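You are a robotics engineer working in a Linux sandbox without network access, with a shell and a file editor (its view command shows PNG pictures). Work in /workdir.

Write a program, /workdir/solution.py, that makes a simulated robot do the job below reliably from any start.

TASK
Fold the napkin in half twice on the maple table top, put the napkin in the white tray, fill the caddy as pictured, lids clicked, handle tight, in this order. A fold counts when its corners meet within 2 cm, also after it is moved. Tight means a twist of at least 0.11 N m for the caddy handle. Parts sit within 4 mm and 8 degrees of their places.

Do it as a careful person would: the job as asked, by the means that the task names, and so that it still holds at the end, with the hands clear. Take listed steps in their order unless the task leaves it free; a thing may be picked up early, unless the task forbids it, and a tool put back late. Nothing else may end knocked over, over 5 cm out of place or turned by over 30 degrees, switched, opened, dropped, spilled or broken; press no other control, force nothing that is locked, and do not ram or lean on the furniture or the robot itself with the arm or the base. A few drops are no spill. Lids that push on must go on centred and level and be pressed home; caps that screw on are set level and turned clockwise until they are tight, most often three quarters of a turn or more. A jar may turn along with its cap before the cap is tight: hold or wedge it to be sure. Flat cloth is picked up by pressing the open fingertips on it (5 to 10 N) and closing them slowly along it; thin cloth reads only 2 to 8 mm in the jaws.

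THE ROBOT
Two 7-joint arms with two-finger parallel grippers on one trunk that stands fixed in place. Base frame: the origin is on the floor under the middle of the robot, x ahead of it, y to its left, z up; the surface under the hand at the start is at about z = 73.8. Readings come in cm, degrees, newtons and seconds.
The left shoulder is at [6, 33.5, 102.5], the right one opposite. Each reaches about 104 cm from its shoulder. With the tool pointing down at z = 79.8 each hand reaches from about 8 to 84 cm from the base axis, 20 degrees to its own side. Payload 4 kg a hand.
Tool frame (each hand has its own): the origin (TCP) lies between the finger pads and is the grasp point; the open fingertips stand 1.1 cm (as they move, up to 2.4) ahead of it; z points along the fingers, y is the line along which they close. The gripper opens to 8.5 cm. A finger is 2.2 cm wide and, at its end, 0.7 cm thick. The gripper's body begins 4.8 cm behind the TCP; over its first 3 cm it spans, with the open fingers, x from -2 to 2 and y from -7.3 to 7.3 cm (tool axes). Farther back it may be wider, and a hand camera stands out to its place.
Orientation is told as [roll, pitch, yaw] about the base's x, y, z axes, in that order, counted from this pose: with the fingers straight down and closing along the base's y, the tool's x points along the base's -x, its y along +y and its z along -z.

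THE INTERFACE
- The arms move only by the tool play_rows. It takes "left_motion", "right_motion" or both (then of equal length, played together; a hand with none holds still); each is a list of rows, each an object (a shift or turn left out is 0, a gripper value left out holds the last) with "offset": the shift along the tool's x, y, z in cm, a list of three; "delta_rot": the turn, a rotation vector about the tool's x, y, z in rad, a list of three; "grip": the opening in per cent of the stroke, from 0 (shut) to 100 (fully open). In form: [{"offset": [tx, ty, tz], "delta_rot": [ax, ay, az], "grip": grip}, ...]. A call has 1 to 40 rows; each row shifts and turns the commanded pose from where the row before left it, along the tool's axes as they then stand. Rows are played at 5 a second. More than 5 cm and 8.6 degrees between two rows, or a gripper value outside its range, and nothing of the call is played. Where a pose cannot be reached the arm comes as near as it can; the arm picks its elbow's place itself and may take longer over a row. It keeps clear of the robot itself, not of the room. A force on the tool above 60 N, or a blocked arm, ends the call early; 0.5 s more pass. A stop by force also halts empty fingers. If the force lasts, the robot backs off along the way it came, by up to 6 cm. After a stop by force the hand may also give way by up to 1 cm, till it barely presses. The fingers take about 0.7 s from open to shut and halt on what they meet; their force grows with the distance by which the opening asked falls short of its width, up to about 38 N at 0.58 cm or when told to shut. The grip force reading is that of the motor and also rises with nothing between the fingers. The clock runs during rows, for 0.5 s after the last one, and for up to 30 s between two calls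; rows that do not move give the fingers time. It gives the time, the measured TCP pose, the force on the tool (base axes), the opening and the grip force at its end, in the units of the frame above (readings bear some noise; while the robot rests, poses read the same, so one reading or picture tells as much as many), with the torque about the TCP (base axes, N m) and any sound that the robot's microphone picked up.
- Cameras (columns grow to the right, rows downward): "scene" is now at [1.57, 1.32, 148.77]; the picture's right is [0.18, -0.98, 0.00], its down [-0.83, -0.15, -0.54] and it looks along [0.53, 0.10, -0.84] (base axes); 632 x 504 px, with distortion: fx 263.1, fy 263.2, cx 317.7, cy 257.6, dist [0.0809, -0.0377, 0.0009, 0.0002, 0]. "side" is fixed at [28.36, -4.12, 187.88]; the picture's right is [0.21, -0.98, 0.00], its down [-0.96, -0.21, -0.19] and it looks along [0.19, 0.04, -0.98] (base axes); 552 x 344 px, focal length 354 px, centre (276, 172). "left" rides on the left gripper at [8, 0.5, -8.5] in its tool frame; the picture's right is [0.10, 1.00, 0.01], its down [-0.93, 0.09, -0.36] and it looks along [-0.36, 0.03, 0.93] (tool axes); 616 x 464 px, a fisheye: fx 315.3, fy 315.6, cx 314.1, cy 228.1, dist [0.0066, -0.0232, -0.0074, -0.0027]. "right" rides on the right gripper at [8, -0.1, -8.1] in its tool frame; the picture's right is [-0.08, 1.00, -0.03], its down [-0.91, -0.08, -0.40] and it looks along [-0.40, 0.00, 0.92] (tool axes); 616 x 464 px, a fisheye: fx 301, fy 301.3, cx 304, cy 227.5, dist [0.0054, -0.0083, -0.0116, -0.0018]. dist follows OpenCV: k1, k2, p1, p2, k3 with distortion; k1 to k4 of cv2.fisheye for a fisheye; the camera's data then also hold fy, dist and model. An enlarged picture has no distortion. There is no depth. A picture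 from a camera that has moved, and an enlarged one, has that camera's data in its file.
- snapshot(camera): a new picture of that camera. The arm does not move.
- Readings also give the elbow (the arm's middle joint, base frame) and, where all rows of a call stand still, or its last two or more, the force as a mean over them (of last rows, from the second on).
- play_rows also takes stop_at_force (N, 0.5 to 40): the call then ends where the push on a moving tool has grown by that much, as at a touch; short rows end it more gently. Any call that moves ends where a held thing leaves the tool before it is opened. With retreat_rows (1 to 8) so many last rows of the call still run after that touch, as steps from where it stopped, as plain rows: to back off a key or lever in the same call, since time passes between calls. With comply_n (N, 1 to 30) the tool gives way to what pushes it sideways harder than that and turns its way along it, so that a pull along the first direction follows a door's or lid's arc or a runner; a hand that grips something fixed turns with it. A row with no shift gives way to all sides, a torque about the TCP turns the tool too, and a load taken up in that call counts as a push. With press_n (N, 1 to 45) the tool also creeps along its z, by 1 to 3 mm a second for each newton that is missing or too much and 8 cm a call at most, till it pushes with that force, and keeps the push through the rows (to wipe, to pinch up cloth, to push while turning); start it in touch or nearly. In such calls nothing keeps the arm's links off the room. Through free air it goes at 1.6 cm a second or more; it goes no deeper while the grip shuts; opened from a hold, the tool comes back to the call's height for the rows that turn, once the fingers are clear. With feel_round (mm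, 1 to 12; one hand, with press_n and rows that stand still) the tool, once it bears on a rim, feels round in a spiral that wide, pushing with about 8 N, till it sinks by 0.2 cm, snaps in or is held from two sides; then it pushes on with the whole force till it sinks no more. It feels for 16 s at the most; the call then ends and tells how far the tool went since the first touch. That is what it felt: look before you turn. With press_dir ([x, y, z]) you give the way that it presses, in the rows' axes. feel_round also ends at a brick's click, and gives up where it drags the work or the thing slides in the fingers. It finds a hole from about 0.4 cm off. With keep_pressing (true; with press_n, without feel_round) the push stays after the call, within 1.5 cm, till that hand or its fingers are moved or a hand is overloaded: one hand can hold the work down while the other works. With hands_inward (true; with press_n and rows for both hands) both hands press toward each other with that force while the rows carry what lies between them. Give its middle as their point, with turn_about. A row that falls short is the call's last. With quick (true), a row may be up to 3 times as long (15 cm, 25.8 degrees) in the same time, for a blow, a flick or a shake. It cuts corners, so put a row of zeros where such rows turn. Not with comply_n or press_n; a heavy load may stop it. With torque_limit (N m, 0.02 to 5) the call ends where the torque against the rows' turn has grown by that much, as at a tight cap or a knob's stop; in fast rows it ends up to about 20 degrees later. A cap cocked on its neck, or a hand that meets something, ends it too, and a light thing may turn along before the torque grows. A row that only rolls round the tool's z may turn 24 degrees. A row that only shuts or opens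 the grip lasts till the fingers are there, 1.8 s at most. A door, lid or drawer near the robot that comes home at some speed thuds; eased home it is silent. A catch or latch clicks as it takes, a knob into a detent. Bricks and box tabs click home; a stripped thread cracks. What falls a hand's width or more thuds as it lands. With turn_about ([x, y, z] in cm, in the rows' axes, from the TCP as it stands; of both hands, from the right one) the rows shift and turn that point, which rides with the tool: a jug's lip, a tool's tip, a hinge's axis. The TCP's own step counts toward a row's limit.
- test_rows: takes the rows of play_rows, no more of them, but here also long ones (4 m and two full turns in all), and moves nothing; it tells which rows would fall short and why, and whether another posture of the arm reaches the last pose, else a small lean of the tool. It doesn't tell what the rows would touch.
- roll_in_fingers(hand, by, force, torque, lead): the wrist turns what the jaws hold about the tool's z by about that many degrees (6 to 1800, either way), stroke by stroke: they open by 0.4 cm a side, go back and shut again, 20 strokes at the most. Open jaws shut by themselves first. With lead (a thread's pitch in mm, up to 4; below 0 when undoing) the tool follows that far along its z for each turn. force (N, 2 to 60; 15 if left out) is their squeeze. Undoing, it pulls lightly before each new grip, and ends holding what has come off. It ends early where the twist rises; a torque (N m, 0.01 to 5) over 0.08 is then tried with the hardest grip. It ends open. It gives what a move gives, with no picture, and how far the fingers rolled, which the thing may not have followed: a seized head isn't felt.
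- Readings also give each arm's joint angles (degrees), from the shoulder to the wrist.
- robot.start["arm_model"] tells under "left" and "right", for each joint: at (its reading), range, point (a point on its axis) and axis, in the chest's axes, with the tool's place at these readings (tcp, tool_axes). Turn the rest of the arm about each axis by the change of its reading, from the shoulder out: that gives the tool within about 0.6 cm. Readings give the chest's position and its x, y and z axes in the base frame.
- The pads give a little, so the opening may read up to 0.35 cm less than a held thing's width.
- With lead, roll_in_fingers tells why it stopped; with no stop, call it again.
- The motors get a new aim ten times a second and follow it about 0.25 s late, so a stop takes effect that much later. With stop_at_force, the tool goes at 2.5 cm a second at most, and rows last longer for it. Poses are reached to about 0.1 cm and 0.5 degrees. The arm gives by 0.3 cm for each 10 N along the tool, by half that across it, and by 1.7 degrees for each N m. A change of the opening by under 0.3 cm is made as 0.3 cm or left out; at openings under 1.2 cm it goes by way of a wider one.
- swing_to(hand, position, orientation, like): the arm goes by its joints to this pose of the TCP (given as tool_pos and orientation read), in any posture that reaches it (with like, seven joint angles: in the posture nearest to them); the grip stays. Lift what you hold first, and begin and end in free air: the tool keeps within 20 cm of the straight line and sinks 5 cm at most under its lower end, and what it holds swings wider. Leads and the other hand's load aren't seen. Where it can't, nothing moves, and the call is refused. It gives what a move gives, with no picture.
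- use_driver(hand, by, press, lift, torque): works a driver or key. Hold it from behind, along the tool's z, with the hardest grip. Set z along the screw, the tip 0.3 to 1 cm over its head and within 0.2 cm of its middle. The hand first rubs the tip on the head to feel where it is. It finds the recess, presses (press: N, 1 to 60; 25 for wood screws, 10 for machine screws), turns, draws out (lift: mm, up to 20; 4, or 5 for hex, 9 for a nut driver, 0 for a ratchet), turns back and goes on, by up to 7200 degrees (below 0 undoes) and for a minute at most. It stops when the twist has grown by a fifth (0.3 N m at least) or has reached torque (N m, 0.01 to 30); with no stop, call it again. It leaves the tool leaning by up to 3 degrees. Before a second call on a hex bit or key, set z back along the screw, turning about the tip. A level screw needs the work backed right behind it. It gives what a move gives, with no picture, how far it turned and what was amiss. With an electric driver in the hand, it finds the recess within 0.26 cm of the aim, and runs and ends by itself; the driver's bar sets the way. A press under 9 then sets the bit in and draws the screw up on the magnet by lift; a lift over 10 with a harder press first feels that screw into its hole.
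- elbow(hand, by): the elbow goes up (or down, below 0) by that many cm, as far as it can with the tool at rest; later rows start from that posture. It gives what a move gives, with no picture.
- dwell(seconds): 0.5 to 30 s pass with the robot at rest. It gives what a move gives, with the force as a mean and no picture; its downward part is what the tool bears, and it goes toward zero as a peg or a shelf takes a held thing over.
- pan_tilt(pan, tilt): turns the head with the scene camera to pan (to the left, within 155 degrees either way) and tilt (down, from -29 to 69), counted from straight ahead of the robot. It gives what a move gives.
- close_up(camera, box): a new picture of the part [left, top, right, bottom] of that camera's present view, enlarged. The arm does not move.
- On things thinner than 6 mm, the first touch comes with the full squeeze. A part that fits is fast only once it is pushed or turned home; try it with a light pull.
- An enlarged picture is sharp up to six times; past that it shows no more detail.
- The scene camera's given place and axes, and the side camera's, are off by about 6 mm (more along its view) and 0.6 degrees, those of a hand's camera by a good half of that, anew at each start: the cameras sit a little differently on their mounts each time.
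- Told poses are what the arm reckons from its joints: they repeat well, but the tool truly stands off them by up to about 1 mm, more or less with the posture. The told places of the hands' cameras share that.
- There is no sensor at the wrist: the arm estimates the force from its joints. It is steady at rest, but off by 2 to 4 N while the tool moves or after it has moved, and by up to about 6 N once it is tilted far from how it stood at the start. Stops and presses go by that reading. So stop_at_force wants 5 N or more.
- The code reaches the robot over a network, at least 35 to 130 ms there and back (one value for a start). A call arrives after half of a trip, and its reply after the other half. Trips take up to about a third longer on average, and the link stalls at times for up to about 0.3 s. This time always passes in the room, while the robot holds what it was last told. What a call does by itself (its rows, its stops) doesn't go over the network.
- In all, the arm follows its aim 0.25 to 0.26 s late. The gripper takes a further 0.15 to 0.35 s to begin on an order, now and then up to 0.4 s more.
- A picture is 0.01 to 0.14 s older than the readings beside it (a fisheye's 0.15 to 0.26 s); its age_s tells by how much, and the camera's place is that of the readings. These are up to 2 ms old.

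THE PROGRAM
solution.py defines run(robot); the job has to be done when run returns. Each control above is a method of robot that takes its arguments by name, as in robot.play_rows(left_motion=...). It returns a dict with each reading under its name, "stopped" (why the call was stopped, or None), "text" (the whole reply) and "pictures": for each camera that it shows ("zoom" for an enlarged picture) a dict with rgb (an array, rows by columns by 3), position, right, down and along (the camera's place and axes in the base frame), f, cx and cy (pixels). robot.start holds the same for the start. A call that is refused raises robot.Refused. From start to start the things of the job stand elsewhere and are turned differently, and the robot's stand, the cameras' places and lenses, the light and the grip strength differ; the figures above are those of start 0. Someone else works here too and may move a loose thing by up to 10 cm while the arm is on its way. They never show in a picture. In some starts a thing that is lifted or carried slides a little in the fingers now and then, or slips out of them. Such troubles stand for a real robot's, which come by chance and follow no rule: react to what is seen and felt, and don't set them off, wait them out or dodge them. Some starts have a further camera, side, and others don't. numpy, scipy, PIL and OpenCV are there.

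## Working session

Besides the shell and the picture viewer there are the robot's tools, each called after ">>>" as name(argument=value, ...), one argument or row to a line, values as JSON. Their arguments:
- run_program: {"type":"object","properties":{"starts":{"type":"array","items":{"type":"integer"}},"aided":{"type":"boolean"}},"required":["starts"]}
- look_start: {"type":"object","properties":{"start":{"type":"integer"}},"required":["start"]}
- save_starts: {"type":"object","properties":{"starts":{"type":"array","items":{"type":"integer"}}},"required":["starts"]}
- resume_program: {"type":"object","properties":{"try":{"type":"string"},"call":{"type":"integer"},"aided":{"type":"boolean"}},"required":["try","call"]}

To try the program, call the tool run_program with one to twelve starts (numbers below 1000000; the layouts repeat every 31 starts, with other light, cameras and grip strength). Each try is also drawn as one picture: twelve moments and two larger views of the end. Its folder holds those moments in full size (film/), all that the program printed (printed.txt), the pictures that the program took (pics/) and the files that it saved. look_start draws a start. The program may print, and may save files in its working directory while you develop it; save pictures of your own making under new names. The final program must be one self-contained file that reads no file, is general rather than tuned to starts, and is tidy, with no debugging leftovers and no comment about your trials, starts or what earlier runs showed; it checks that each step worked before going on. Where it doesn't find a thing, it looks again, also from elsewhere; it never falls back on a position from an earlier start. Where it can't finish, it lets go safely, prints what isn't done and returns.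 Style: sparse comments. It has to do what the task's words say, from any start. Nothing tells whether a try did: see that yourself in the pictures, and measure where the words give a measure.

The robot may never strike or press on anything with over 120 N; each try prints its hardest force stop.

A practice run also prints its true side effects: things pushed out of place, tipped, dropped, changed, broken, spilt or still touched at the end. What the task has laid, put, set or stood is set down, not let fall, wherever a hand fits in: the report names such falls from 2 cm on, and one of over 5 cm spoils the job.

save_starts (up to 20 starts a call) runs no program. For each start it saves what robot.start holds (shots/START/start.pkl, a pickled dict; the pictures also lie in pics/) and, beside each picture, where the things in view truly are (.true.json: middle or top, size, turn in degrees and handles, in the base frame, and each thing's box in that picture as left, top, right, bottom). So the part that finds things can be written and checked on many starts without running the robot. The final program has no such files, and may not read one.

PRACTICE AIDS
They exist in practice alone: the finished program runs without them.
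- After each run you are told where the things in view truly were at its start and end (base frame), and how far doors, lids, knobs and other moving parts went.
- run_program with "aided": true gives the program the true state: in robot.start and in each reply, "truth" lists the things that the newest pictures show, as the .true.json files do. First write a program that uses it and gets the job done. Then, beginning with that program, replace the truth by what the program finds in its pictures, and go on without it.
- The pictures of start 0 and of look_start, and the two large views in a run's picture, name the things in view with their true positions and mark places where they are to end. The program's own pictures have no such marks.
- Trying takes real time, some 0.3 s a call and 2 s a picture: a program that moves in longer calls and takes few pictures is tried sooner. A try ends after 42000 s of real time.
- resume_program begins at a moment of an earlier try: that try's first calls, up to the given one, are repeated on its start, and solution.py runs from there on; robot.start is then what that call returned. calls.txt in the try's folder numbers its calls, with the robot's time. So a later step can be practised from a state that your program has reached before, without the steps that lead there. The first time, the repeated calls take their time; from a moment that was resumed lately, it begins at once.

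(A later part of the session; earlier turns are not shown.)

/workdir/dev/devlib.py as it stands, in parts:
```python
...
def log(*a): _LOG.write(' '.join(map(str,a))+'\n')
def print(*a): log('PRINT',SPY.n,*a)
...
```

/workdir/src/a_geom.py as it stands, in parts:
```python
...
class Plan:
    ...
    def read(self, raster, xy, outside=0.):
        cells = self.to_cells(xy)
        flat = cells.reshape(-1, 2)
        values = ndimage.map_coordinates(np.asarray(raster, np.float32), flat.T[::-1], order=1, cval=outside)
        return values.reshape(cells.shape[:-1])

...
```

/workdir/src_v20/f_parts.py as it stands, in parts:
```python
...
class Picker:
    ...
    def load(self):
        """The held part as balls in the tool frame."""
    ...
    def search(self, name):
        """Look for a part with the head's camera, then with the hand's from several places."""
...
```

View /workdir/runs/154_start189/film.png

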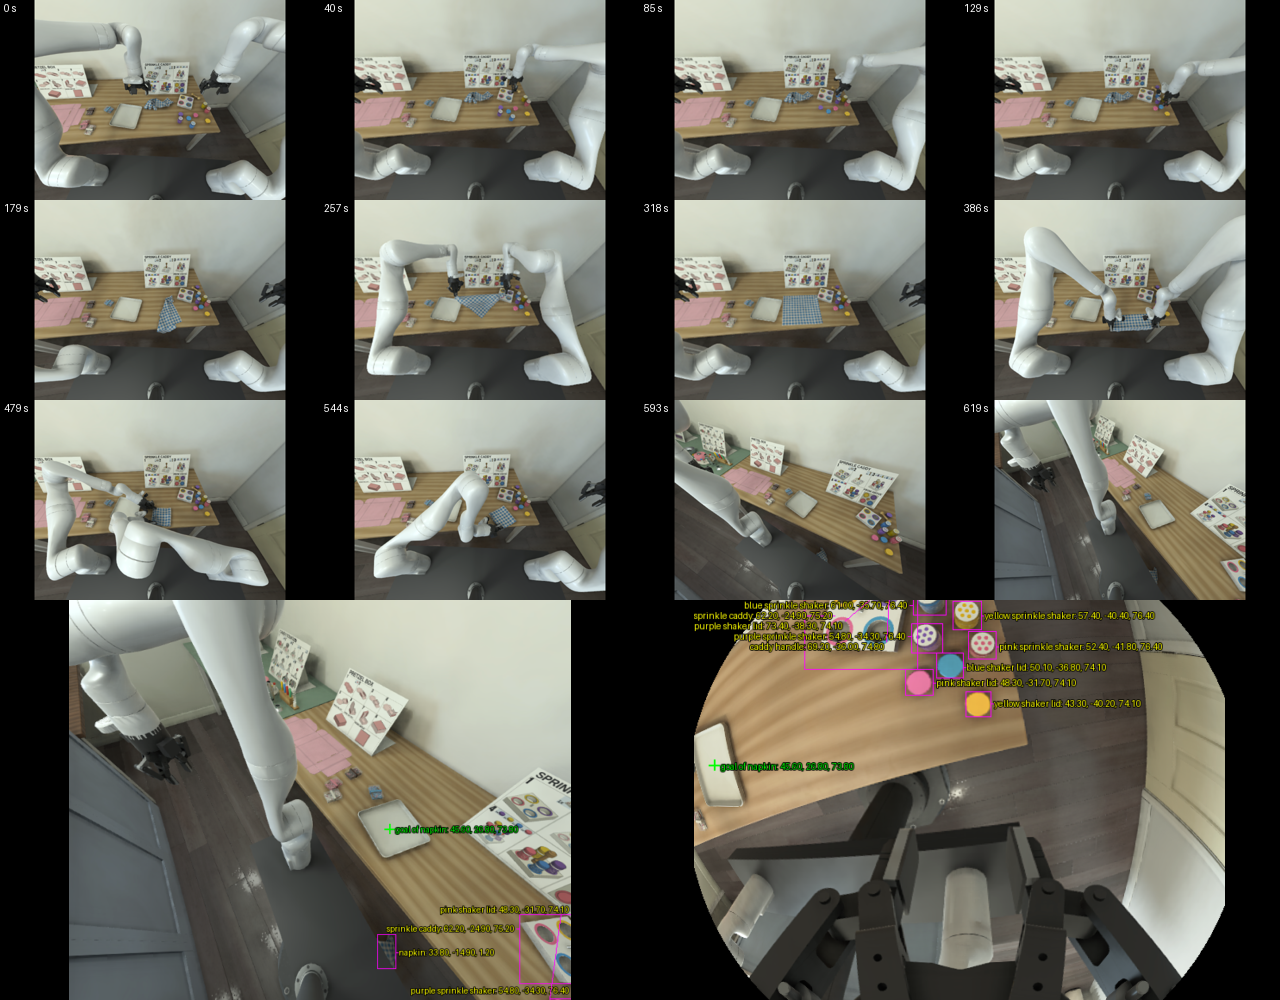

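```bash
cd /workdir && cat > dev/j1.py <<'E'
import glob,re,sys
lo=int(sys.argv[1])
for d in sorted(glob.glob('runs/1*_start*')):
    if int(d[5:8].strip('_s'))<lo: continue
    try: L=open(d+'/log.txt').read().split('\n')
    except: continue
    for i,l in enumerate(L):
        if "{'stop_at_force': 10}" in l:
            js=lambda l:re.search(r'j(\[.*?\])',l).group(1) if re.search(r'j(\[.*?\])',l) else ''
            prev=[x for x in L[i-6:i] if x.startswith('  #')]
            el=[k for k,x in enumerate(prev) if 'elbow' in x]
            kind='TOW' if any(x.startswith('track') for x in L[i:i+12]) else 'trn'
            j=eval(js(l))
            if abs(j[4])>int(sys.argv[2]): print(d[5:],kind,re.search(r' ([LR]) \[',l).group(1),js(prev[el[0]-1]) if el else '',js(prev[el[0]]) if el else '','->',j)
E
python3 dev/j1.py 127 45; python3 dev/j1.py 127 -1 | wc -l; python3 -c "
import pickle
s=pickle.load(open('dev/starts/189.pkl','rb')); print(s['arm_model']['left'])"
```

```text
127_start21 trn R   -> [-38, 75, -20, 131, -73, 37, 109]
128_start28 trn R   -> [-19, 68, -22, 127, -110, 42, 112]
129_start28 trn R   -> [-19, 68, -23, 127, -110, 42, 112]
129_start28 TOW L [-32, 22, -31, 132, -60, 34, 34] [-21, 20, -18, 133, -64, 39, 38] -> [13, 66, -13, 125, -135, 58, 108]
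130_start28 TOW L [-29, 21, -28, 132, -61, 35, 34] [-15, 18, -10, 133, -67, 41, 40] -> [16, 64, -9, 125, -134, 60, 104]
131_start21 trn R   -> [-38, 74, -18, 131, -70, 40, 107]
132_start28 trn R   -> [-20, 68, -22, 127, -108, 42, 111]
133_start28 trn R   -> [-19, 68, -22, 127, -110, 43, 112]
134_start28 trn R   -> [-19, 68, -22, 127, -109, 42, 112]
135_start27 trn L [-26, 30, 42, 122, -37, 84, 71] [-45, 26, 16, 121, -32, 77, 60] -> [-49, 68, -3, 130, -57, 52, 104]
136_start27 trn L [-27, 30, 42, 122, -37, 84, 71] [-44, 26, 17, 121, -32, 77, 61] -> [-49, 68, -4, 130, -57, 52, 105]
137_start28 trn R   -> [-18, 68, -22, 127, -109, 43, 112]
138_start1 trn R   -> [-48, 53, -55, 110, 57, 51, 26]
138_start1 trn R   -> [-41, 55, -52, 98, 53, 54, 21]
138_start12 trn R [-37, 27, -25, 130, -47, 50, 37] [-28, 25, -12, 130, -51, 55, 43] -> [-25, 81, -39, 130, -110, 26, 118]
138_start17 trn R   -> [-32, 48, -51, 104, 47, 52, 9]
138_start22 trn L   -> [-14, 68, -54, 64, 53, 70, 47]
138_start6 trn L [-48, 28, -14, 128, -43, 57, 52] [-49, 28, -14, 128, -44, 57, 52] -> [-54, 84, -38, 130, -76, 18, 106]
139_start0 trn L   -> [-64, 83, -28, 131, -52, 28, 96]
139_start1 trn R   -> [-48, 53, -55, 110, 58, 50, 26]
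139_start1 trn R   -> [-47, 69, -20, 130, -71, 36, 120]
139_start13 trn L [-44, 28, -28, 126, -37, 51, 39] [-36, 26, -17, 126, -42, 54, 44] -> [-42, 86, -50, 128, -72, 4, 95]
139_start13 TOW L [-41, 22, -34, 128, -38, 48, 28] [-32, 20, -22, 128, -42, 51, 34] -> [-11, 74, -32, 129, -117, 34, 124]
139_start15 trn R [-39, 22, -21, 124, -44, 50, 32] [-39, 22, -21, 124, -44, 50, 32] -> [-26, 74, -37, 123, -114, 27, 118]
139_start17 trn R   -> [-31, 48, -51, 104, 47, 52, 8]
139_start17 TOW L [-32, 16, -35, 137, -55, 39, 23] [-11, 13, -10, 138, -60, 45, 29] -> [30, 66, -10, 131, -139, 64, 100]
139_start22 trn L   -> [-14, 68, -53, 64, 52, 70, 48]
139_start25 trn L [-38, 24, -19, 128, -47, 50, 42] [-39, 24, -19, 128, -47, 50, 42] -> [-32, 76, -39, 129, -113, 23, 126]
139_start3 trn R [-17, 30, 30, 128, -45, 76, 62] [-24, 28, 20, 127, -43, 72, 59] -> [-26, 72, -2, 131, -77, 55, 105]
139_start30 trn R   -> [16, 75, -25, 78, -51, 48, 45]
139_start30 trn R   -> [16, 74, -24, 77, -52, 49, 46]
139_start6 trn L [-57, 30, -26, 128, -39, 53, 47] [-50, 28, -16, 128, -43, 56, 52] -> [-53, 84, -38, 130, -77, 18, 107]
139_start6 TOW L [-44, 22, -34, 130, -41, 44, 28] [-34, 20, -21, 130, -46, 48, 34] -> [-9, 72, -27, 129, -120, 42, 123]
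141_start0 trn L [-71, 28, -21, 126, -29, 65, 47] [-58, 26, -3, 126, -33, 69, 55] -> [-59, 80, -21, 131, -60, 35, 105]
141_start0 TOW L [-37, 9, -31, 138, -46, 41, 5] [-37, 9, -31, 138, -47, 41, 6] -> [22, 60, -16, 133, -147, 50, 93]
141_start0 trn R   -> [53, 72, -32, 44, 57, 101, 38]
141_start12 trn R [-27, 15, -21, 128, -38, 49, 24] [-27, 15, -21, 128, -38, 49, 25] -> [-25, 93, -71, 132, -50, -32, 56]
141_start15 trn R [-48, 29, -32, 124, -43, 44, 33] [-41, 27, -23, 125, -47, 48, 38] -> [-47, 97, -66, 122, -64, -14, 82]
141_start15 TOW L [-40, 25, -22, 130, -54, 44, 43] [-40, 25, -22, 130, -55, 44, 43] -> [-22, 70, -27, 128, -119, 40, 120]
141_start15 trn R   -> [3, 69, -60, 69, 58, 72, 147]
141_start18 trn R   -> [-26, 74, -33, 125, -112, 31, 119]
141_start18 TOW L [-46, 25, -45, 134, -55, 28, 31] [-26, 20, -18, 135, -66, 39, 42] -> [10, 68, -12, 129, -136, 62, 112]
141_start18 trn R   -> [2, 70, -64, 74, 63, 72, 142]
141_start19 trn L   -> [-23, 69, -24, 120, -96, 37, 100]
141_start19 TOW L [-48, 26, -33, 123, -37, 46, 24] [-41, 24, -24, 123, -42, 48, 30] -> [-42, 99, -67, 119, -62, -15, 81]
141_start22 trn L   -> [-14, 68, -54, 64, 53, 71, 47]
141_start23 trn L [-41, 25, 16, 122, -32, 78, 64] [-41, 25, 16, 122, -32, 78, 64] -> [-50, 73, -1, 130, -52, 53, 109]
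141_start23 TOW L [-28, 6, -39, 139, -51, 40, 10] [-28, 6, -39, 139, -51, 40, 10] -> [44, 61, -15, 130, -157, 57, 99]
141_start23 trn R   -> [12, 68, -64, 76, 61, 72, -38]
141_start23 trn R   -> [44, 73, -41, 46, 64, 105, 35]
141_start25 trn L [-46, 26, -32, 128, -43, 46, 36] [-39, 24, -22, 129, -47, 49, 41] -> [-26, 73, -34, 129, -111, 29, 121]
141_start25 TOW L [-41, 15, -40, 135, -53, 35, 22] [-17, 11, -12, 136, -60, 42, 29] -> [26, 65, -8, 128, -144, 66, 105]
141_start26 trn L [-1, 22, 19, 132, -61, 60, 53] [-1, 22, 19, 132, -61, 60, 53] -> [1, 65, -8, 131, -113, 58, 110]
141_start26 TOW L [-38, 21, -34, 130, -48, 42, 30] [-28, 19, -22, 130, -53, 46, 35] -> [4, 66, -19, 129, -125, 50, 114]
141_start30 trn R   -> [15, 75, -27, 78, -50, 47, 45]
141_start5 trn R [-34, 26, 13, 127, -37, 73, 63] [-34, 26, 13, 127, -37, 73, 63] -> [-39, 78, -8, 132, -68, 47, 116]
141_start8 trn R   -> [-29, 47, -54, 118, 56, 46, 31]
141_start8 trn R   -> [-55, 85, -30, 135, -66, 24, 109]
141_start8 trn R   -> [48, 62, 77, 72, -60, 88, 40]
142_start27 trn L [-27, 30, 42, 122, -37, 84, 71] [-44, 26, 17, 121, -32, 77, 60] -> [-49, 68, -3, 130, -57, 52, 104]
143_start28 trn R   -> [-18, 68, -22, 127, -110, 43, 112]
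144_start27 trn L [-26, 30, 42, 122, -37, 84, 71] [-45, 26, 16, 121, -32, 77, 60] -> [-49, 68, -4, 130, -57, 52, 104]
145_start28 trn R   -> [-19, 68, -22, 127, -110, 42, 112]
146_start27 trn L [-27, 30, 42, 122, -37, 84, 71] [-45, 26, 16, 121, -32, 77, 60] -> [-49, 68, -4, 130, -57, 52, 105]
147_start28 trn R   -> [-18, 68, -22, 127, -110, 43, 112]
148_start125 trn R   -> [-48, 54, -56, 110, 59, 51, 25]
148_start125 trn R [-17, 26, 42, 122, -42, 78, 59] [-23, 25, 35, 122, -41, 76, 56] -> [-24, 65, 8, 129, -81, 64, 107]
148_start125 trn R   -> [175, -60, 130, 85, 54, 56, -36]
148_start126 trn R [-19, 26, 20, 128, -51, 66, 59] [-19, 26, 20, 129, -51, 66, 59] -> [-20, 67, -7, 131, -94, 53, 111]
148_start126 TOW L [-42, 22, -56, 140, -71, 17, 32] [-22, 15, -29, 141, -79, 28, 41] -> [35, 67, -8, 129, -157, 71, 105]
148_start126 trn R   -> [15, 63, -50, 78, 51, 62, 146]
148_start128 trn R   -> [-46, 68, -9, 129, -64, 50, 102]
148_start128 TOW L [-27, 19, -28, 134, -57, 40, 35] [-3, 16, 1, 135, -63, 48, 42] -> [24, 64, -6, 130, -131, 64, 106]
148_start129 trn R [-22, 28, 31, 126, -38, 80, 69] [-30, 26, 21, 125, -37, 77, 65] -> [-35, 75, -1, 132, -66, 55, 116]
148_start131 trn L [-20, 24, 22, 128, -47, 68, 49] [-20, 24, 22, 128, -47, 68, 49] -> [-14, 65, 1, 131, -92, 60, 98]
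148_start131 trn L [-25, 21, 19, 125, -40, 69, 49] [-25, 21, 19, 125, -40, 69, 49] -> [-20, 65, -4, 131, -88, 54, 108]
148_start134 trn L   -> [1, 62, -12, 122, -112, 46, 99]
148_start134 TOW L [-36, 26, -34, 126, -46, 40, 27] [-29, 24, -24, 126, -51, 43, 32] -> [-6, 70, -28, 121, -120, 39, 113]
148_start135 trn R   -> [-27, 68, -11, 130, -83, 46, 109]
148_start135 trn R   -> [-29, 68, -12, 130, -79, 45, 107]
148_start135 TOW L [-29, 15, -23, 136, -52, 43, 31] [-29, 15, -23, 136, -52, 43, 31] -> [17, 69, -16, 130, -137, 60, 117]
148_start135 trn R   -> [17, 68, -61, 76, 60, 70, 142]
148_start136 trn R   -> [8, 61, -15, 132, -121, 43, 112]
148_start136 TOW L   -> [-63, 91, -32, 135, -73, 19, 116]
148_start138 trn L   -> [-12, 66, -13, 118, -95, 48, 95]
148_start138 trn L [-10, 26, 14, 120, -54, 63, 47] [-10, 26, 14, 120, -54, 63, 48] -> [-6, 65, -3, 118, -95, 58, 93]
148_start138 trn R   -> [13, 68, 57, 50, -52, 82, -53]
148_start146 trn L   -> [-16, 68, -56, 70, 56, 69, 12]
148_start153 trn L [-42, 26, 23, 121, -28, 78, 59] [-42, 26, 23, 121, -28, 78, 59] -> [-51, 70, 4, 130, -49, 53, 100]
151_start155 trn L   -> [-49, 76, -8, 132, -68, 50, 115]
151_start155 TOW L [-33, 9, -33, 133, -42, 42, 1] [-34, 9, -33, 133, -42, 42, 1] -> [23, 59, -15, 133, -146, 50, 92]
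151_start158 trn R [-19, 28, 31, 124, -39, 77, 58] [-27, 26, 21, 123, -37, 74, 54] -> [-30, 65, 0, 131, -69, 53, 98]
151_start161 trn R   -> [-19, 67, -60, 78, 59, 68, 74]
151_start161 trn L   -> [-43, 77, -25, 130, -84, 34, 113]
151_start161 TOW L [-44, 24, -35, 132, -44, 42, 32] [-37, 22, -26, 132, -48, 45, 36] -> [-9, 72, -28, 130, -123, 41, 125]
151_start161 trn R   -> [21, 79, 84, 25, -80, 97, -26]
151_start161 trn R   -> [40, 78, 88, 54, -79, 95, -15]
151_start161 trn R   -> [30, 65, 56, 57, -50, 78, 55]
151_start161 trn R   -> [27, 70, 53, 36, -52, 84, 41]
151_start161 trn R   -> [26, 73, 67, 35, -59, 88, -34]
151_start163 trn R   -> [-45, 79, -19, 135, -73, 38, 115]
151_start163 TOW L [-23, 8, -30, 138, -50, 38, 4] [-23, 8, -30, 138, -50, 38, 4] -> [37, 57, -11, 132, -151, 52, 86]
151_start163 trn R   -> [-4, 68, -66, 59, 59, 82, -18]
151_start163 trn R   -> [-9, 61, -54, 66, 47, 74, -70]
151_start163 trn R   -> [-17, 62, -68, 82, 58, 74, -15]
151_start163 trn R   -> [-4, 66, -65, 58, 57, 83, -7]
151_start163 trn R   -> [-16, 57, -62, 80, 51, 73, -10]
151_start164 trn L   -> [-32, 74, -11, 130, -82, 54, 113]
151_start164 TOW L [-41, 15, -32, 131, -44, 47, 17] [-41, 15, -32, 131, -44, 47, 17] -> [3, 68, -25, 130, -133, 48, 112]
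151_start168 trn L   -> [-33, 76, -38, 129, -90, 20, 110]
151_start168 TOW L [-34, 20, -35, 134, -52, 39, 33] [-23, 18, -21, 135, -57, 43, 38] -> [14, 68, -17, 131, -132, 56, 118]
151_start170 trn R   -> [-23, 70, -27, 123, -104, 36, 107]
151_start170 trn R   -> [-28, 73, -35, 123, -105, 28, 112]
151_start170 trn R   -> [-23, 70, -27, 123, -104, 36, 108]
151_start170 TOW L [-39, 25, -20, 130, -55, 44, 44] [-39, 25, -20, 130, -56, 44, 44] -> [-20, 70, -24, 128, -118, 43, 119]
151_start170 trn R   -> [-33, 77, -41, 122, -106, 21, 115]
151_start171 trn L [-25, 28, 24, 124, -44, 75, 66] [-25, 28, 24, 124, -43, 75, 66] -> [-29, 68, 4, 130, -73, 62, 110]
151_start172 trn R   -> [-44, 74, -11, 131, -69, 44, 100]
151_start172 TOW L [-30, 11, -32, 139, -56, 38, 25] [-30, 12, -32, 139, -56, 38, 26] -> [31, 70, -17, 130, -152, 67, 117]
151_start185 trn R   -> [24, 71, -8, 78, -67, 59, 52]
151_start185 TOW L   -> [-111, 92, -20, 138, -52, 23, 113]
151_start185 trn L   -> [-11, 58, -46, 84, 46, 58, -27]
151_start185 trn L   -> [-12, 59, -48, 84, 48, 59, -28]
151_start185 trn L   -> [23, 83, 23, 16, 172, -117, -155]
154_start189 trn R   -> [-31, 53, -51, 95, 48, 56, 29]
154_start189 trn R   -> [-37, 53, -51, 106, 55, 49, 34]
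154_start189 trn R [-16, 29, 41, 123, -42, 79, 63] [-39, 25, 8, 122, -35, 69, 51] -> [-45, 67, -10, 130, -62, 43, 93]
154_start189 TOW L [-35, 15, -59, 141, -63, 14, 11] [-25, 11, -46, 141, -70, 20, 18] -> [57, 62, -6, 128, -175, 64, 98]
154_start201 trn R   -> [-54, 68, -4, 137, -51, 48, 110]
154_start201 trn R [-37, 22, 17, 130, -35, 73, 64] [-36, 22, 17, 130, -35, 73, 64] -> [-49, 67, 2, 138, -55, 52, 114]
154_start201 trn R   -> [-59, 75, -11, 138, -50, 42, 118]
154_start204 trn R [-17, 21, 14, 128, -52, 62, 45] [-17, 21, 14, 128, -52, 61, 45] -> [-5, 64, -5, 127, -106, 58, 103]
154_start205 trn L   -> [-19, 66, -19, 121, -97, 43, 99]
154_start205 TOW L [-49, 25, -33, 122, -37, 49, 24] [-42, 23, -22, 122, -41, 52, 30] -> [-44, 95, -66, 121, -66, -12, 83]
154_start206 trn L   -> [-10, 67, -13, 130, -113, 53, 112]
154_start206 trn L   -> [-10, 66, -14, 130, -113, 52, 112]
154_start206 trn L   -> [-7, 66, -11, 130, -114, 55, 112]
154_start207 trn R   -> [-30, 73, -12, 131, -79, 46, 113]
154_start207 trn R   -> [-36, 75, -19, 131, -75, 39, 110]
154_start207 TOW L [-13, 9, -17, 140, -55, 37, 8] [-13, 9, -17, 140, -55, 37, 9] -> [41, 59, -2, 132, -149, 58, 80]
154_start207 trn R   -> [22, 69, -64, 76, 63, 71, 141]
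154_start209 trn L [-31, 27, 30, 123, -35, 81, 70] [-42, 25, 14, 123, -32, 77, 64] -> [-51, 74, -2, 130, -51, 52, 108]
154_start209 trn L [-32, 26, 28, 123, -35, 81, 69] [-46, 25, 9, 122, -31, 76, 62] -> [-54, 74, -6, 130, -49, 49, 105]
154_start209 TOW L [-27, 6, -38, 139, -50, 40, 10] [-27, 6, -38, 139, -50, 40, 10] -> [44, 61, -15, 130, -157, 58, 101]
154_start209 trn R   -> [16, 62, -52, 75, 50, 66, -32]
154_start209 trn R   -> [10, 75, -77, 75, 72, 81, 138]
154_start209 trn R   -> [45, 72, -38, 46, 62, 103, 36]
154_start210 trn L [-18, 28, 35, 124, -45, 77, 65] [-25, 26, 26, 124, -43, 74, 61] -> [-26, 63, 4, 130, -77, 60, 106]
154_start211 trn R   -> [-40, 73, -30, 129, -93, 29, 112]
154_start211 TOW L [-26, 14, -26, 135, -60, 36, 29] [-27, 14, -26, 135, -60, 36, 29] -> [21, 67, -15, 127, -147, 61, 112]
154_start212 trn L [-8, 19, 15, 130, -53, 59, 45] [-8, 19, 15, 130, -53, 59, 45] -> [2, 66, -6, 130, -113, 60, 110]
154_start212 TOW L [-37, 21, -36, 135, -58, 35, 35] [-25, 18, -21, 136, -62, 40, 40] -> [12, 68, -15, 131, -136, 60, 115]
154_start213 trn L [-21, 27, 44, 123, -37, 79, 67] [-45, 23, 11, 122, -30, 71, 54] -> [-51, 68, -11, 132, -60, 40, 105]
154_start213 TOW L [-65, 28, -17, 127, -30, 65, 49] [-65, 27, -17, 127, -30, 65, 49] -> [-64, 87, -32, 132, -48, 21, 92]
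154_start213 trn R   -> [35, 66, 55, 51, -50, 81, -45]
154_start213 trn R   -> [35, 65, 55, 51, -48, 82, -55]
154_start214 trn R   -> [-11, 67, -14, 127, -111, 51, 109]
154_start214 trn R   -> [-13, 67, -15, 127, -110, 49, 110]
154_start214 TOW L   -> [15, 65, -10, 125, -134, 60, 106]
154_start214 trn R   -> [21, 80, 91, 26, -91, 96, 44]
154_start214 trn R   -> [23, 78, 86, 44, -79, 96, 72]
154_start214 trn R   -> [32, 78, 90, 50, -81, 97, 8]
154_start214 trn R   -> [23, 79, 93, 35, -84, 91, -7]
154_start214 trn R   -> [23, 75, 77, 36, -80, 91, 62]
154_start214 trn R   -> [22, 73, 76, 42, -68, 93, 79]
154_start214 trn R   -> [31, 74, 83, 48, -73, 95, -3]
709
{'at': [3.16, 22.14, -37.14, 84.12, 13.48, 78.22, 138.99], 'range': [[-175.0, 175.0], [-126.0, 126.0], [-175.0, 175.0], [2.0, 145.0], [-175.0, 175.0], [-117.0, 117.0], [-175.0, 175.0]], 'point': [[6.0, 33.0, -12.84], [6.03, 33.54, 0.0], [13.98, 33.74, 19.49], [21.51, 32.81, 39.12], [36.53, 18.94, 35.01], [44.34, 12.12, 32.85], [44.34, 12.11, 16.11]], 'axis': [[0.0, 0.0, -1.0], [0.0551, 0.9985, 0.0], [0.3763, -0.0208, 0.9263], [0.6023, 0.7651, -0.2276], [0.7388, -0.6423, -0.204], [0.6562, 0.7546, 0.0007], [0.0007, 0.0004, -1.0]], 'slides': [False, False, False, False, False, False, False], 'tcp': [44.35, 12.12, 1.9], 'tool_axes': [[-1.0, 0.0001, -0.0007], [0.0001, 1.0, 0.0004], [0.0007, 0.0004, -1.0]]}
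```

```bash
cd /workdir && d=runs/154_start205; grep -v '^  #' $d/log.txt | grep -A16 'NAPKIN DONE' | cut -c1-200; cat src/f_parts.py
```

```text
NAPKIN DONE 898.1
hole 0.22720066
twists [0.   0.12 0.23 0.33] 0.34
slid ('lid', 'yellow') (array([0.17, 0.02]), 0.81)
lid 24 -0.08 -0.13
lid 24 -0.13 -0.12
PRINT 666 stopped in row 11 (right hand): the held thing left the tool; the commanded pose is now the measured one; trying again
PRINT 694 stopped in row 21 (right hand): the held thing left the tool; the commanded pose is now the measured one; trying again
PRINT 719 the fingers met something on their way to the pink lid; trying again
PRINT 735 the fingers met something on their way to the pink lid; trying again
PRINT 751 the fingers met something on their way to the pink lid; trying again
END caddy 0.4 1 H 0.00/7.0 S 0.10/3.8 0.10/3.8 0.07/3.8 0.05/3.8 L 0.10/6.8 0.10/6.8 19.20/0.7 8.57/1.9
Traceback (most recent call last):
  File "solution.py", line 2970, in run
    try: f(dev_bot(robot))
         ~^^^^^^^^^^^^^^^^
  File "solution.py", line 3049, in run


ALL_ROUND = range(0, 360, 10)
TILTS = range(-40, 41, 5)

Grasp = collections.namedtuple('Grasp', 'width gap tips back')
GRASPS = {'shaker': Grasp(3.6, 5.2, 3., 1.3), 'lying shaker': Grasp(3.6, 5.2, 0.5, 1.3),
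          'handle': Grasp(2.75, 4.6, 6.3, 1.6), 'lying handle': Grasp(1.4, 3.2, 0.3, 1.05),
          'lid': Grasp(3.9, 5.2, 0.2, 0.6), 'lying lid': Grasp(3.9, 5.4, 0.7, 1.2),
          'upturned lid': Grasp(3.9, 5.2, 0.2, 0.6)}


def title(name):
    return f'{name[1]} {name[0].split()[-1]}'


class Picker:
    """Picks up, rights and sets down the small parts."""

    def __init__(self, site):
        self.site, self.bot, self.arm = site, site.bot, site.arm
        self.name = self.offset = self.grip_axes = self.grip_yaw = None

    def grips(self, name, part, tilts=TILTS, skip=(), facing=0.):
        """For each tilt, the best way to hold a part from above."""
        grasp, lying = GRASPS[name[0]], bool(KINDS[name[0]].length)
        if lying:
            yaws, leans = tilted(part.yaw + facing + np.repeat([0, -20, 20], 3), tilts)
            leans += (way(yaws + 90) * np.resize([0, -14, 14], len(yaws))).T
        else:
            yaws, leans = tilted(ALL_ROUND, tilts)
        rise = np.abs(tool(yaws, leans)[:, 2]) @ [1.1, grasp.gap / 2, grasp.back]
        points = at(part.xy, self.site.level(part.foot + grasp.tips)) + np.outer(rise, UP)
        stances = self.site.stances(self.arm, points, tip_reach(grasp.width) - grasp.back, yaws, leans, grasp.gap,
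                                    (name, *skip))
        askew = np.abs(wrap(yaws - part.yaw, 180)) * lying
        stances = [stance._replace(cost=stance.cost + more) for stance, more in zip(stances, askew)]
        each = len(stances) // len(tilts)
        return [min(stances[i:i + each], key=lambda stance: stance.cost) for i in range(0, len(stances), each)]

    def chooser(self, name, goal, skip=()):
        """Chooses the grip that suits both the part's place and its goal."""
        lying = bool(KINDS[name[0]].length)

        def choose(part):
            pairs = [pair for facing in (0, 180)[:1 + lying]
                     for pair in zip(self.grips(name, part, facing=facing), self.grips(name, goal, TILTS, skip, facing))]
            return min(pairs, key=lambda pair: pair[0].cost + (0.3 if lying else 1) * pair[1].cost)[0]
        return choose

    def hover(self, stance, gap=None, height=7.):
        """Go above a pose, higher where something is in the way, and take a picture."""
        site, arm, R = self.site, self.arm, stance.axes
        carried = ([self.name], self.load()) if self.name else ()
        for more in np.arange(0, 8, 1.5):
            pos = arm.within_reach(stance.pos + (height + more) * UP, R)
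            if site.clearance(pos[None], R[None], gap or arm.gap, *carried) > 0.8:
                break
        site.travel(arm, pos, R, gap, *carried)
        return self.bot.look(arm.name)

    def approach(self, name, choose):
        """Hover over a part and find it in the hand's picture; search for it and right it where need be."""
        site = self.site
        for _ in range(7):
            state = site.state_of(name) or self.search(name)
            if state != name:
                self.tip_over(state)
                continue
            view = self.hover(choose(site.parts[name]), GRASPS[name[0]].gap)
            known = site.parts.pop(name)
            seen = site.sight(view, name, known.xy, 2.5, known.foot)
            if not seen:
                site.refuted += [known.xy] * bool(KINDS[name[0]].length and known.score < 1)
            elif name[0] == 'lid' and is_hollow(view, seen.xy, site.level(LID_HEIGHT)):
                site.parts['upturned lid', name[1]] = seen
            else:
                return seen._replace(yaw=known.yaw + wrap(seen.yaw - known.yaw, 180) * bool(KINDS[name[0]].length))
        raise Trouble(f'the {title(name)} is not where it was seen')

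    def take(self, name, choose):
        """Grip a part in the way that choose gives for it."""
        self.site.parts[name] = self.approach(name, choose)
        self.grasp(name, choose)

    def grasp(self, name, choose):
        site, arm, grasp, seen = self.site, self.arm, GRASPS[name[0]], self.site.parts[name]
        _, pos, R = choose(seen)
        if angle_between(R, arm.axes) > 12:
            self.hover(Stance(0, pos, R))
        arm.move(pos + 4.5 * UP, R)
        if arm.move(pos, R, speed=0.5, settle=1, stop_at_force=8) and arm.pos[2] > pos[2] + 0.3:
            arm.shift(6 * UP)
            raise Trouble(f'the fingers met something on their way to the {title(name)}')
        arm.grip(0)
        if abs(arm.gap - grasp.width + 0.1) > 0.4:
            self.let_go(max(grasp.gap, arm.gap + 0.6))
            raise Trouble(f'the fingers missed the {title(name)}')
        if name[0] in FINDERS:
            seen = site.sight(self.bot.look(arm.name), name, seen.xy, 1., seen.foot) or seen
        self.offset = arm.axes.T @ (at(seen.xy, site.level(seen.foot + KINDS[name[0]].mark)) - arm.pos) * [1, 0, 1]
        self.name, self.grip_axes = name, arm.axes
        self.grip_yaw = seen.yaw + wrap(heading(arm.axes[:, 1]) + 90 - seen.yaw, 180)
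        del site.parts[name]

    def load(self):
        """The held part as balls in the tool frame."""
        kind = KINDS[self.name[0]]
        if kind.length:
            spots = [at(post, 0) for post in part_posts(self.name, Sighting(np.zeros(2), self.grip_yaw))]
        else:
            spots = [-UP * (kind.height - 1.2), -UP * 0.2]
        return [(*(self.offset + self.grip_axes.T @ spot), kind.radius + 0.2) for spot in spots]

    def placings(self, mark, spins=ALL_ROUND, skip=(), tip=np.eye(3)):
        """Ways to bring the held part's mark to a point, turned about the upright by each spin."""
        yaws, leans = yaw_and_lean(np.array([turn(UP, spin) @ tip @ self.grip_axes for spin in spins]))
        return self.site.stances(self.arm, mark - tool(yaws, leans) @ self.offset, 0, yaws, leans,
                                 GRASPS[self.name[0]].width + 1, (self.name, *skip))

    def is_holding(self):
        return bool(self.name) and abs(self.arm.gap - GRASPS[self.name[0]].width + 0.1) < 0.6

    def check_hold(self):
        if not self.is_holding():
            raise Trouble(f'the {title(self.name)} slipped out of the fingers')

    def has_slid(self, view):
        self.check_hold()
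        mark = self.arm.pos + self.arm.axes @ self.offset
        if self.name[0] == 'lid':
            seen = Sighting(*snap(view, lid_outline(view, mark[:2], mark[2]), mark[:2], 0, mark[2], turns=False))
        else:
            seen = self.site.sight(view, self.name, mark[:2], 1.5, mark[2] - self.site.level(KINDS[self.name[0]].mark))
        log('slid', self.name, seen and (self.arm.axes[:2, :2].T @ (seen.xy - mark[:2]), round(seen.score, 2))) if not seen or norm(seen.xy - mark[:2]) > 0.1 else 0  # DEV
        return not seen or seen.score < 0.3 or norm(seen.xy - mark[:2]) > 0.18

    def lower(self, stance, above=1.5, force=6):
        """Come down on a pose until the part bears; gives how high above the pose that was."""
        is_borne = self.arm.move(stance.pos + above * UP, stance.axes, speed=0.5, settle=1, stop_at_force=10)
        self.check_hold()
        if not is_borne:
            self.arm.move(stance.pos - 0.5 * UP, stance.axes, speed=0.3, stop_at_force=force)
        return self.arm.pos[2] - stance.pos[2]

    def let_go(self, gap=None, rise=6.):
        arm = self.arm
        arm.grip(gap or GRASPS[self.name[0]].width + 1.1)
        arm.move(arm.within_reach(arm.pos + rise * UP, arm.axes), speed=2.5)
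        self.name = None

    def set_down(self, xy, yaws):
        name, site, spins = self.name, self.site, np.subtract(yaws, self.grip_yaw)
        stances = self.placings(at(xy, site.level(KINDS[name[0]].mark)), spins)
        best = np.argmin([stance.cost + 0.02 * abs(wrap(spin)) for stance, spin in zip(stances, spins)])
        _, pos, R = stances[best]
        site.travel(self.arm, self.arm.within_reach(pos + 7 * UP, R), R, None, [name], self.load())
        if self.lower(stances[best]) > 1.1 and not self.has_slid(self.bot.look(self.arm.name)):
            raise Trouble(f'something is in the way where the {title(name)} was to go')
        site.parts[name] = Sighting(np.array(xy), yaws[best])
        self.let_go()

    def move(self, name, xy, yaws):
        self.take(name, self.chooser(name, Sighting(xy, yaws[0])))
        self.set_down(xy, yaws)

    def free_spot(self, name, wanted):
        """The place with the most room among those that wanted rates well, and the ways a part may face there."""
        site, lying = self.site, bool(KINDS[name[0]].length)
        spots = np.array([site.table.spot(depth, side) for depth in range(4, 42) for side in range(4, 60)])
        far = np.linalg.norm(spots - self.arm.shoulder[:2], axis=1)
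        handy = 3 * site.bareness(spots, 3.) - 0.1 * np.maximum(0, 33 - far) - 0.6 * np.maximum(0, far - 68)
        options = []
        for yaw in site.table.yaw + np.arange(0, 180 if lying else 1, 30):
            ends = [(spots + (x, y), radius) for x, y, radius, _ in part_posts(name, Sighting(np.zeros(2), yaw))]
            room = np.min([np.minimum(site.room_at(xy, [name]) - radius, site.table.local(xy).min(1) - 3.5)
                           for xy, radius in ends], axis=0)
            worth = np.minimum(room, 3.5) + 8 * np.minimum(room, 1) + np.min([wanted(xy) for xy, _ in ends], 0) + handy
            options.append((worth.max(), spots[worth.argmax()], yaw + np.arange(0, 360, 180 if lying else 10)))
        return max(options, key=lambda option: option[0])[1:]

    def side_grip(self, name, part):
        """The slanting grip with which a lying part can be tipped onto its foot."""
        point = at(part.xy, self.site.level(max(1.7, KINDS[name[0]].mark)))
        return self.site.stances(self.arm, point, 1.4, *tilted([part.yaw + 180], [-50]), GRASPS[name[0]].gap, [name])[0]

    def stage(self, name):
        """A clear place and direction for a part in which the side grip is easy."""
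        site, options = self.site, []
        for depth, side in itertools.product(range(8, 34, 4), range(10, 60, 4)):
            xy = site.table.spot(depth, side)
            room, far = site.room_at(xy, [name]), max(0, norm(xy - self.arm.shoulder[:2]) - 58)
            for turned in range(-75, 76, 25) if room > 4.5 else ():
                part = Sighting(xy, self.arm.bearing(xy) + turned)
                cramp = 20 * max(0, 6 - room) - 2 * min(room, 11) - min(depth, 12)
                options.append((self.side_grip(name, part).cost + cramp + far, part))
        if not options:
            raise Trouble(f'there is no room to right the {title(name)}')
        return min(options, key=lambda option: option[0])[1]

    def foot_is_ahead(self, name, part):
        """Look at the end that should be the foot; the handle's has the screw hole."""
        site = self.site
        point = at(part.xy + (7 if name == LYING_HANDLE else -6) * way(part.yaw), site.level(8.5))
        view = self.hover(site.stance(self.arm, point, 0, *tilted([part.yaw + 180], range(-20, 21, 5)), 6.), 6., 0)
        seen = site.sight(view, name, part.xy, 2.5)
        if not seen:
            raise Trouble(f'the {title(name)} is not where it was laid')
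        if name == LYING_HANDLE:
            return has_hole(view, at(seen.xy + HANDLE_LENGTH / 2 * way(part.yaw), site.level(HANDLE_RADIUS)))
        return abs(wrap(seen.yaw - part.yaw)) < 90

    def lay_ready(self, name):
        site, stage = self.site, self.stage(name)
        for _ in range(3):
            self.move(name, stage.xy, [stage.yaw] if KINDS[name[0]].length else ALL_ROUND)
            site.parts[name] = stage
            if name[0].endswith('lid') or self.foot_is_ahead(name, stage):
                return
            site.parts[name] = stage._replace(yaw=stage.yaw + 180)
        raise Trouble(f'the foot of the {title(name)} is not to be seen')

    def tip_over(self, name, is_ready=False):
        """Give a part a quarter turn toward the way it should stand."""
        site, arm, kind = self.site, self.arm, KINDS[name[0]]
        if not kind.tipped:
            raise Trouble(f'the {title(name)} does not lie as it seemed to')
        if not is_ready:
            self.lay_ready(name)
        (self.grasp if is_ready else self.take)(name, functools.partial(self.side_grip, name))
        xy = (arm.pos + arm.axes @ self.offset)[:2]
        upward = turn(at(way(self.grip_yaw + 90), 0), 90)
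        spins = ALL_ROUND if kind.length else [0]
        stances = self.placings(at(xy, site.level(kind.length / 2 or kind.radius)), spins, tip=upward)
        stance = stances[np.argmin([stance.cost + 0.05 * abs(wrap(spin)) for stance, spin in zip(stances, spins)])]
        if arm.shift(4.5 * UP, speed=2) or arm.move(stance.pos + 2 * UP, stance.axes):
            raise Trouble(f'the {title(name)} slipped while it was tipped')
        self.lower(stance, force=5)
        arm.grip(max(4., GRASPS[name[0]].gap))
        self.name, tipped = None, (kind.tipped, name[1])
        arm.move(arm.within_reach(arm.pos - 5 * arm.axes[:, 2] + 2 * UP, arm.axes), speed=1.5)
        site.parts[tipped] = Sighting(xy, self.grip_yaw)
        if tipped == HANDLE:
            site.stood_at = xy
        if KINDS[kind.tipped].tipped:
            self.tip_over(tipped, True)

    def search(self, name):
        """Look for a part with the head's camera, then with the hand's from several places."""
        site = self.site
        site.survey()
        site.add_fallen(site.scene, name, site.table.spot(28, 31), 33)
        for depth, side in ((26, 14), (10, 18), (30, 38), (12, 44)):
            if site.state_of(name):
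                break
            point = at(site.table.spot(depth, side), site.level(24))
            view = self.hover(site.stance(self.arm, point, 0, *tilted(ALL_ROUND, TILTS), STROKE), STROKE, 0)
            site.add_sightings(view, point[:2], 22)
            site.add_fallen(view, name, point[:2], 22)
        if not site.state_of(name):
            site.refuted = []
            raise Trouble(f'the {title(name)} is not to be found')
        return site.state_of(name)

    def recover(self):
        """After a mishap: set down close by what is still held, and take stock again."""
        arm = self.arm
        for _ in range(2):
            self.bot.wait(0.5)
            if not self.name or arm.gap < 0.8:
                break
            here = arm.pos[:2]
            with contextlib.suppress(Trouble):
                self.set_down(*self.free_spot(self.name, lambda spots: -0.3 * np.abs(np.linalg.norm(spots - here, axis=1) - 8)))
        if self.name and arm.gap > 0.8:
            arm.move(at(arm.pos, self.site.level(2.)), speed=0.4, stop_at_force=6)
            self.let_go(arm.gap + 1.1)
        self.name = None
        self.site.survey()

    def persist(self, step, *arguments, tries=6):
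        for attempt in range(tries):
            try:
                if attempt:
                    self.recover()
                return step(*arguments)
            except Trouble as trouble:
                if attempt == tries - 1:
                    raise
                print(f'{trouble}; trying again')
```

```bash
cd /workdir && d=runs/154_start205; grep '^  #' $d/log.txt | awk -F'#' '{print $2}' | awk '$1>=658 && $1<=738' | grep -v close_up | cut -c1-230; ls $d/pics | grep right | tail -22 | tr '\n' ' '
```

```text
658 play_rows {'press_dir': [-0.17880221511634956, 0.003434399700080172, 0.9838790437691953], 'press_n': 30} r2.3 t1282.6 R [79.29, -24.26, 84.21] [-0.7, 10.9, 149.3] F[-7.8, -3.0, 29.6] g0.0 j[17, 66, 28, 36, -20, 72, -32] 
659 play_rows  r1.9 t1284.1 R [78.91, -24.17, 87.73] [0.2, 9.8, 149.6] F[-0.9, 0.9, -0.4] g0.0 j[16, 65, 27, 30, -19, 79, -33] 
660 play_rows  r2.4 t1287.6 R [52.69, -28.02, 83.78] [0.2, -0.4, -170.2] F[-1.2, -1.1, 0.5] g5.24 j[16, 36, 16, 99, -12, 47, 15] 
661 snapshot {'camera': 'right'} r0.7 t  
662 play_rows  r0.6 t1288.7 R [52.74, -27.95, 81.15] [-0.3, 0.2, -169.7] F[-1.5, -1.7, 0.0] g5.24 j[15, 38, 14, 100, -13, 42, 16] 
663 play_rows {'stop_at_force': 8} r1.5 t1291.4 R [52.69, -27.93, 76.63] [0.2, 0.0, -170.2] F[0.1, -1.0, 1.2] g5.24 j[14, 43, 13, 102, -15, 36, 16] 
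664 play_rows  r1.4 t1293.1 R [52.79, -27.92, 76.63] [0.2, 0.1, -170.1] F[-0.6, -0.7, 1.2] g3.88 j[14, 43, 13, 102, -14, 36, 16] 
665 snapshot {'camera': 'right'} r0.7 t  
666 play_rows  r3.1 t1296.1 R [69.59, -15.17, 89.85] [0.3, 0.1, 133.5] F[-0.8, -1.5, 0.3] g0.96 j[25, 58, 30, 43, -24, 84, -52] stopped in row 11 (right hand): the held thing left the tool; the commanded pose is now the measured o
667 dwell {'seconds': 0.5} r0.9 t1297.2  
668 play_rows  r3.3 t1301.1 R [33.97, -54.08, 106.96] [0.0, 0.0, 142.6] F[-1.3, -0.4, 1.4] g0.0 j[-1, 6, 41, 97, -4, 78, 5] 
669 snapshot {'camera': 'scene'} r0.6 t  
678 snapshot {'camera': 'scene'} r3.1 t  
687 play_rows  r6.0 t1316.0 R [67.3, -21.4, 85.0] [-14.2, 14.9, 154.9] F[0.4, -2.2, 1.1] g5.44 j[21, 42, 20, 90, -32, 34, -7] 
688 snapshot {'camera': 'right'} r0.7 t  
689 play_rows  r1.3 t1318.2 R [67.42, -21.0, 84.95] [14.3, 14.8, -176.7] F[0.2, -2.1, -0.2] g5.44 j[38, 50, 34, 78, -11, 47, -8] 
690 snapshot {'camera': 'right'} r0.7 t  
691 play_rows  r0.6 t1319.2 R [67.39, -21.06, 82.31] [14.3, 14.7, -176.7] F[1.2, -2.5, -0.9] g5.44 j[37, 52, 33, 79, -11, 44, -8] 
692 play_rows {'stop_at_force': 8} r1.5 t1321.9 R [67.42, -21.0, 78.02] [14.3, 14.7, -176.7] F[0.0, -2.3, 1.1] g5.44 j[36, 55, 32, 80, -12, 39, -9] 
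693 play_rows  r2.0 t1323.6 R [67.44, -21.02, 78.09] [14.2, 15.1, -176.7] F[0.4, -0.8, -0.8] g3.88 j[37, 55, 32, 81, -12, 38, -9] 
694 play_rows  r5.7 t1328.2 R [61.25, -14.83, 84.96] [10.1, 3.4, 64.6] F[-1.2, -1.2, 1.0] g0.0 j[35, 60, 48, 59, -42, 87, -109] stopped in row 21 (right hand): the held thing left the tool; the commanded pose is now the measured o
695 dwell {'seconds': 0.5} r1.0 t1329.3  
696 play_rows  r2.6 t1332.3 R [33.79, -54.16, 107.08] [-0.2, 0.1, 142.7] F[-1.8, -1.0, -0.6] g0.0 j[4, 6, 47, 97, -5, 79, 6] 
697 snapshot {'camera': 'scene'} r0.6 t  
706 snapshot {'camera': 'scene'} r2.9 t  
715 play_rows  r7.5 t1347.2 R [66.52, -22.96, 84.61] [-13.9, -9.6, 74.4] F[1.0, -2.3, 0.2] g5.4 j[30, 46, 38, 88, -46, 44, -80] 
716 snapshot {'camera': 'right'} r0.7 t  
717 play_rows  r1.1 t1349.0 R [66.36, -23.06, 82.43] [-14.4, -10.3, 78.7] F[-1.0, -0.7, 1.8] g5.4 j[27, 47, 34, 90, -48, 41, -72] 
718 play_rows {'stop_at_force': 8} r1.4 t1350.5 R [66.43, -23.0, 81.78] [-14.4, -9.8, 78.7] F[0.0, -1.0, -0.4] g5.4 j[27, 47, 34, 90, -48, 40, -73] stopped in row 5 (right hand): the force on the tool changed by as much as was ask
719 play_rows  r0.9 t1351.7 R [66.47, -23.04, 87.79] [-14.4, -9.8, 78.8] F[0.0, -0.5, -0.1] g5.4 j[29, 43, 38, 87, -43, 48, -78] 
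720 dwell {'seconds': 0.5} r0.6 t1352.8  
721 play_rows  r1.7 t1355.6 R [33.88, -54.19, 107.12] [0.0, 0.0, 143.0] F[0.9, -0.1, -0.4] g5.4 j[0, 6, 43, 97, -4, 79, 6] 
722 snapshot {'camera': 'scene'} r0.6 t  
731 play_rows  r4.5 t1364.3 R [66.51, -23.06, 84.8] [-14.0, -15.0, 79.2] F[-0.5, -1.8, 0.5] g5.4 j[24, 44, 34, 90, -52, 45, -68] 
732 snapshot {'camera': 'right'} r0.7 t  
733 play_rows  r0.9 t1365.8 R [66.48, -22.98, 82.43] [-14.3, -9.7, 72.0] F[-1.2, -1.8, 1.8] g5.4 j[31, 48, 39, 90, -50, 42, -80] 
734 play_rows {'stop_at_force': 8} r1.4 t1367.1 R [66.48, -22.9, 81.87] [-14.5, -9.8, 72.1] F[-0.4, -1.1, 0.2] g5.4 j[31, 48, 39, 90, -51, 41, -79] stopped in row 4 (right hand): the force on the tool changed by as much as was ask
735 play_rows  r0.8 t1368.1 R [66.41, -22.91, 87.87] [-14.1, -9.8, 72.0] F[-0.3, 0.8, -1.7] g5.4 j[33, 44, 43, 87, -45, 48, -84] 
736 dwell {'seconds': 0.5} r0.6 t1369.2  
737 play_rows  r1.8 t1372.2 R [33.85, -54.22, 107.0] [-0.2, 0.0, 142.9] F[0.2, -1.7, 0.9] g5.4 j[3, 6, 46, 97, -5, 78, 7] 
738 snapshot {'camera': 'scene'} r0.6 t  
692_right.json 692_right.png 696_right.json 696_right.png 698_right.json 698_right.png 711_right.json 711_right.png 715_right.json 715_right.png 738_right.json 738_right.png 740_right.json 740_right.png 766_right.json 766_right.png 782_right.json 782_right.png 798_right.json 798_right.png 814_right.json 814_right.png 
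```

```bash
cd /workdir && d=runs/154_start205/pics; python3 -c "
import cv2,numpy as np
ims=[cv2.imread('$d/%d_right.png'%i) for i in (738,766,782,814)]
cv2.imwrite('pics/m.png',np.vstack([np.hstack(ims[:2]),np.hstack(ims[2:])]))"
```

```text
(no output)
```

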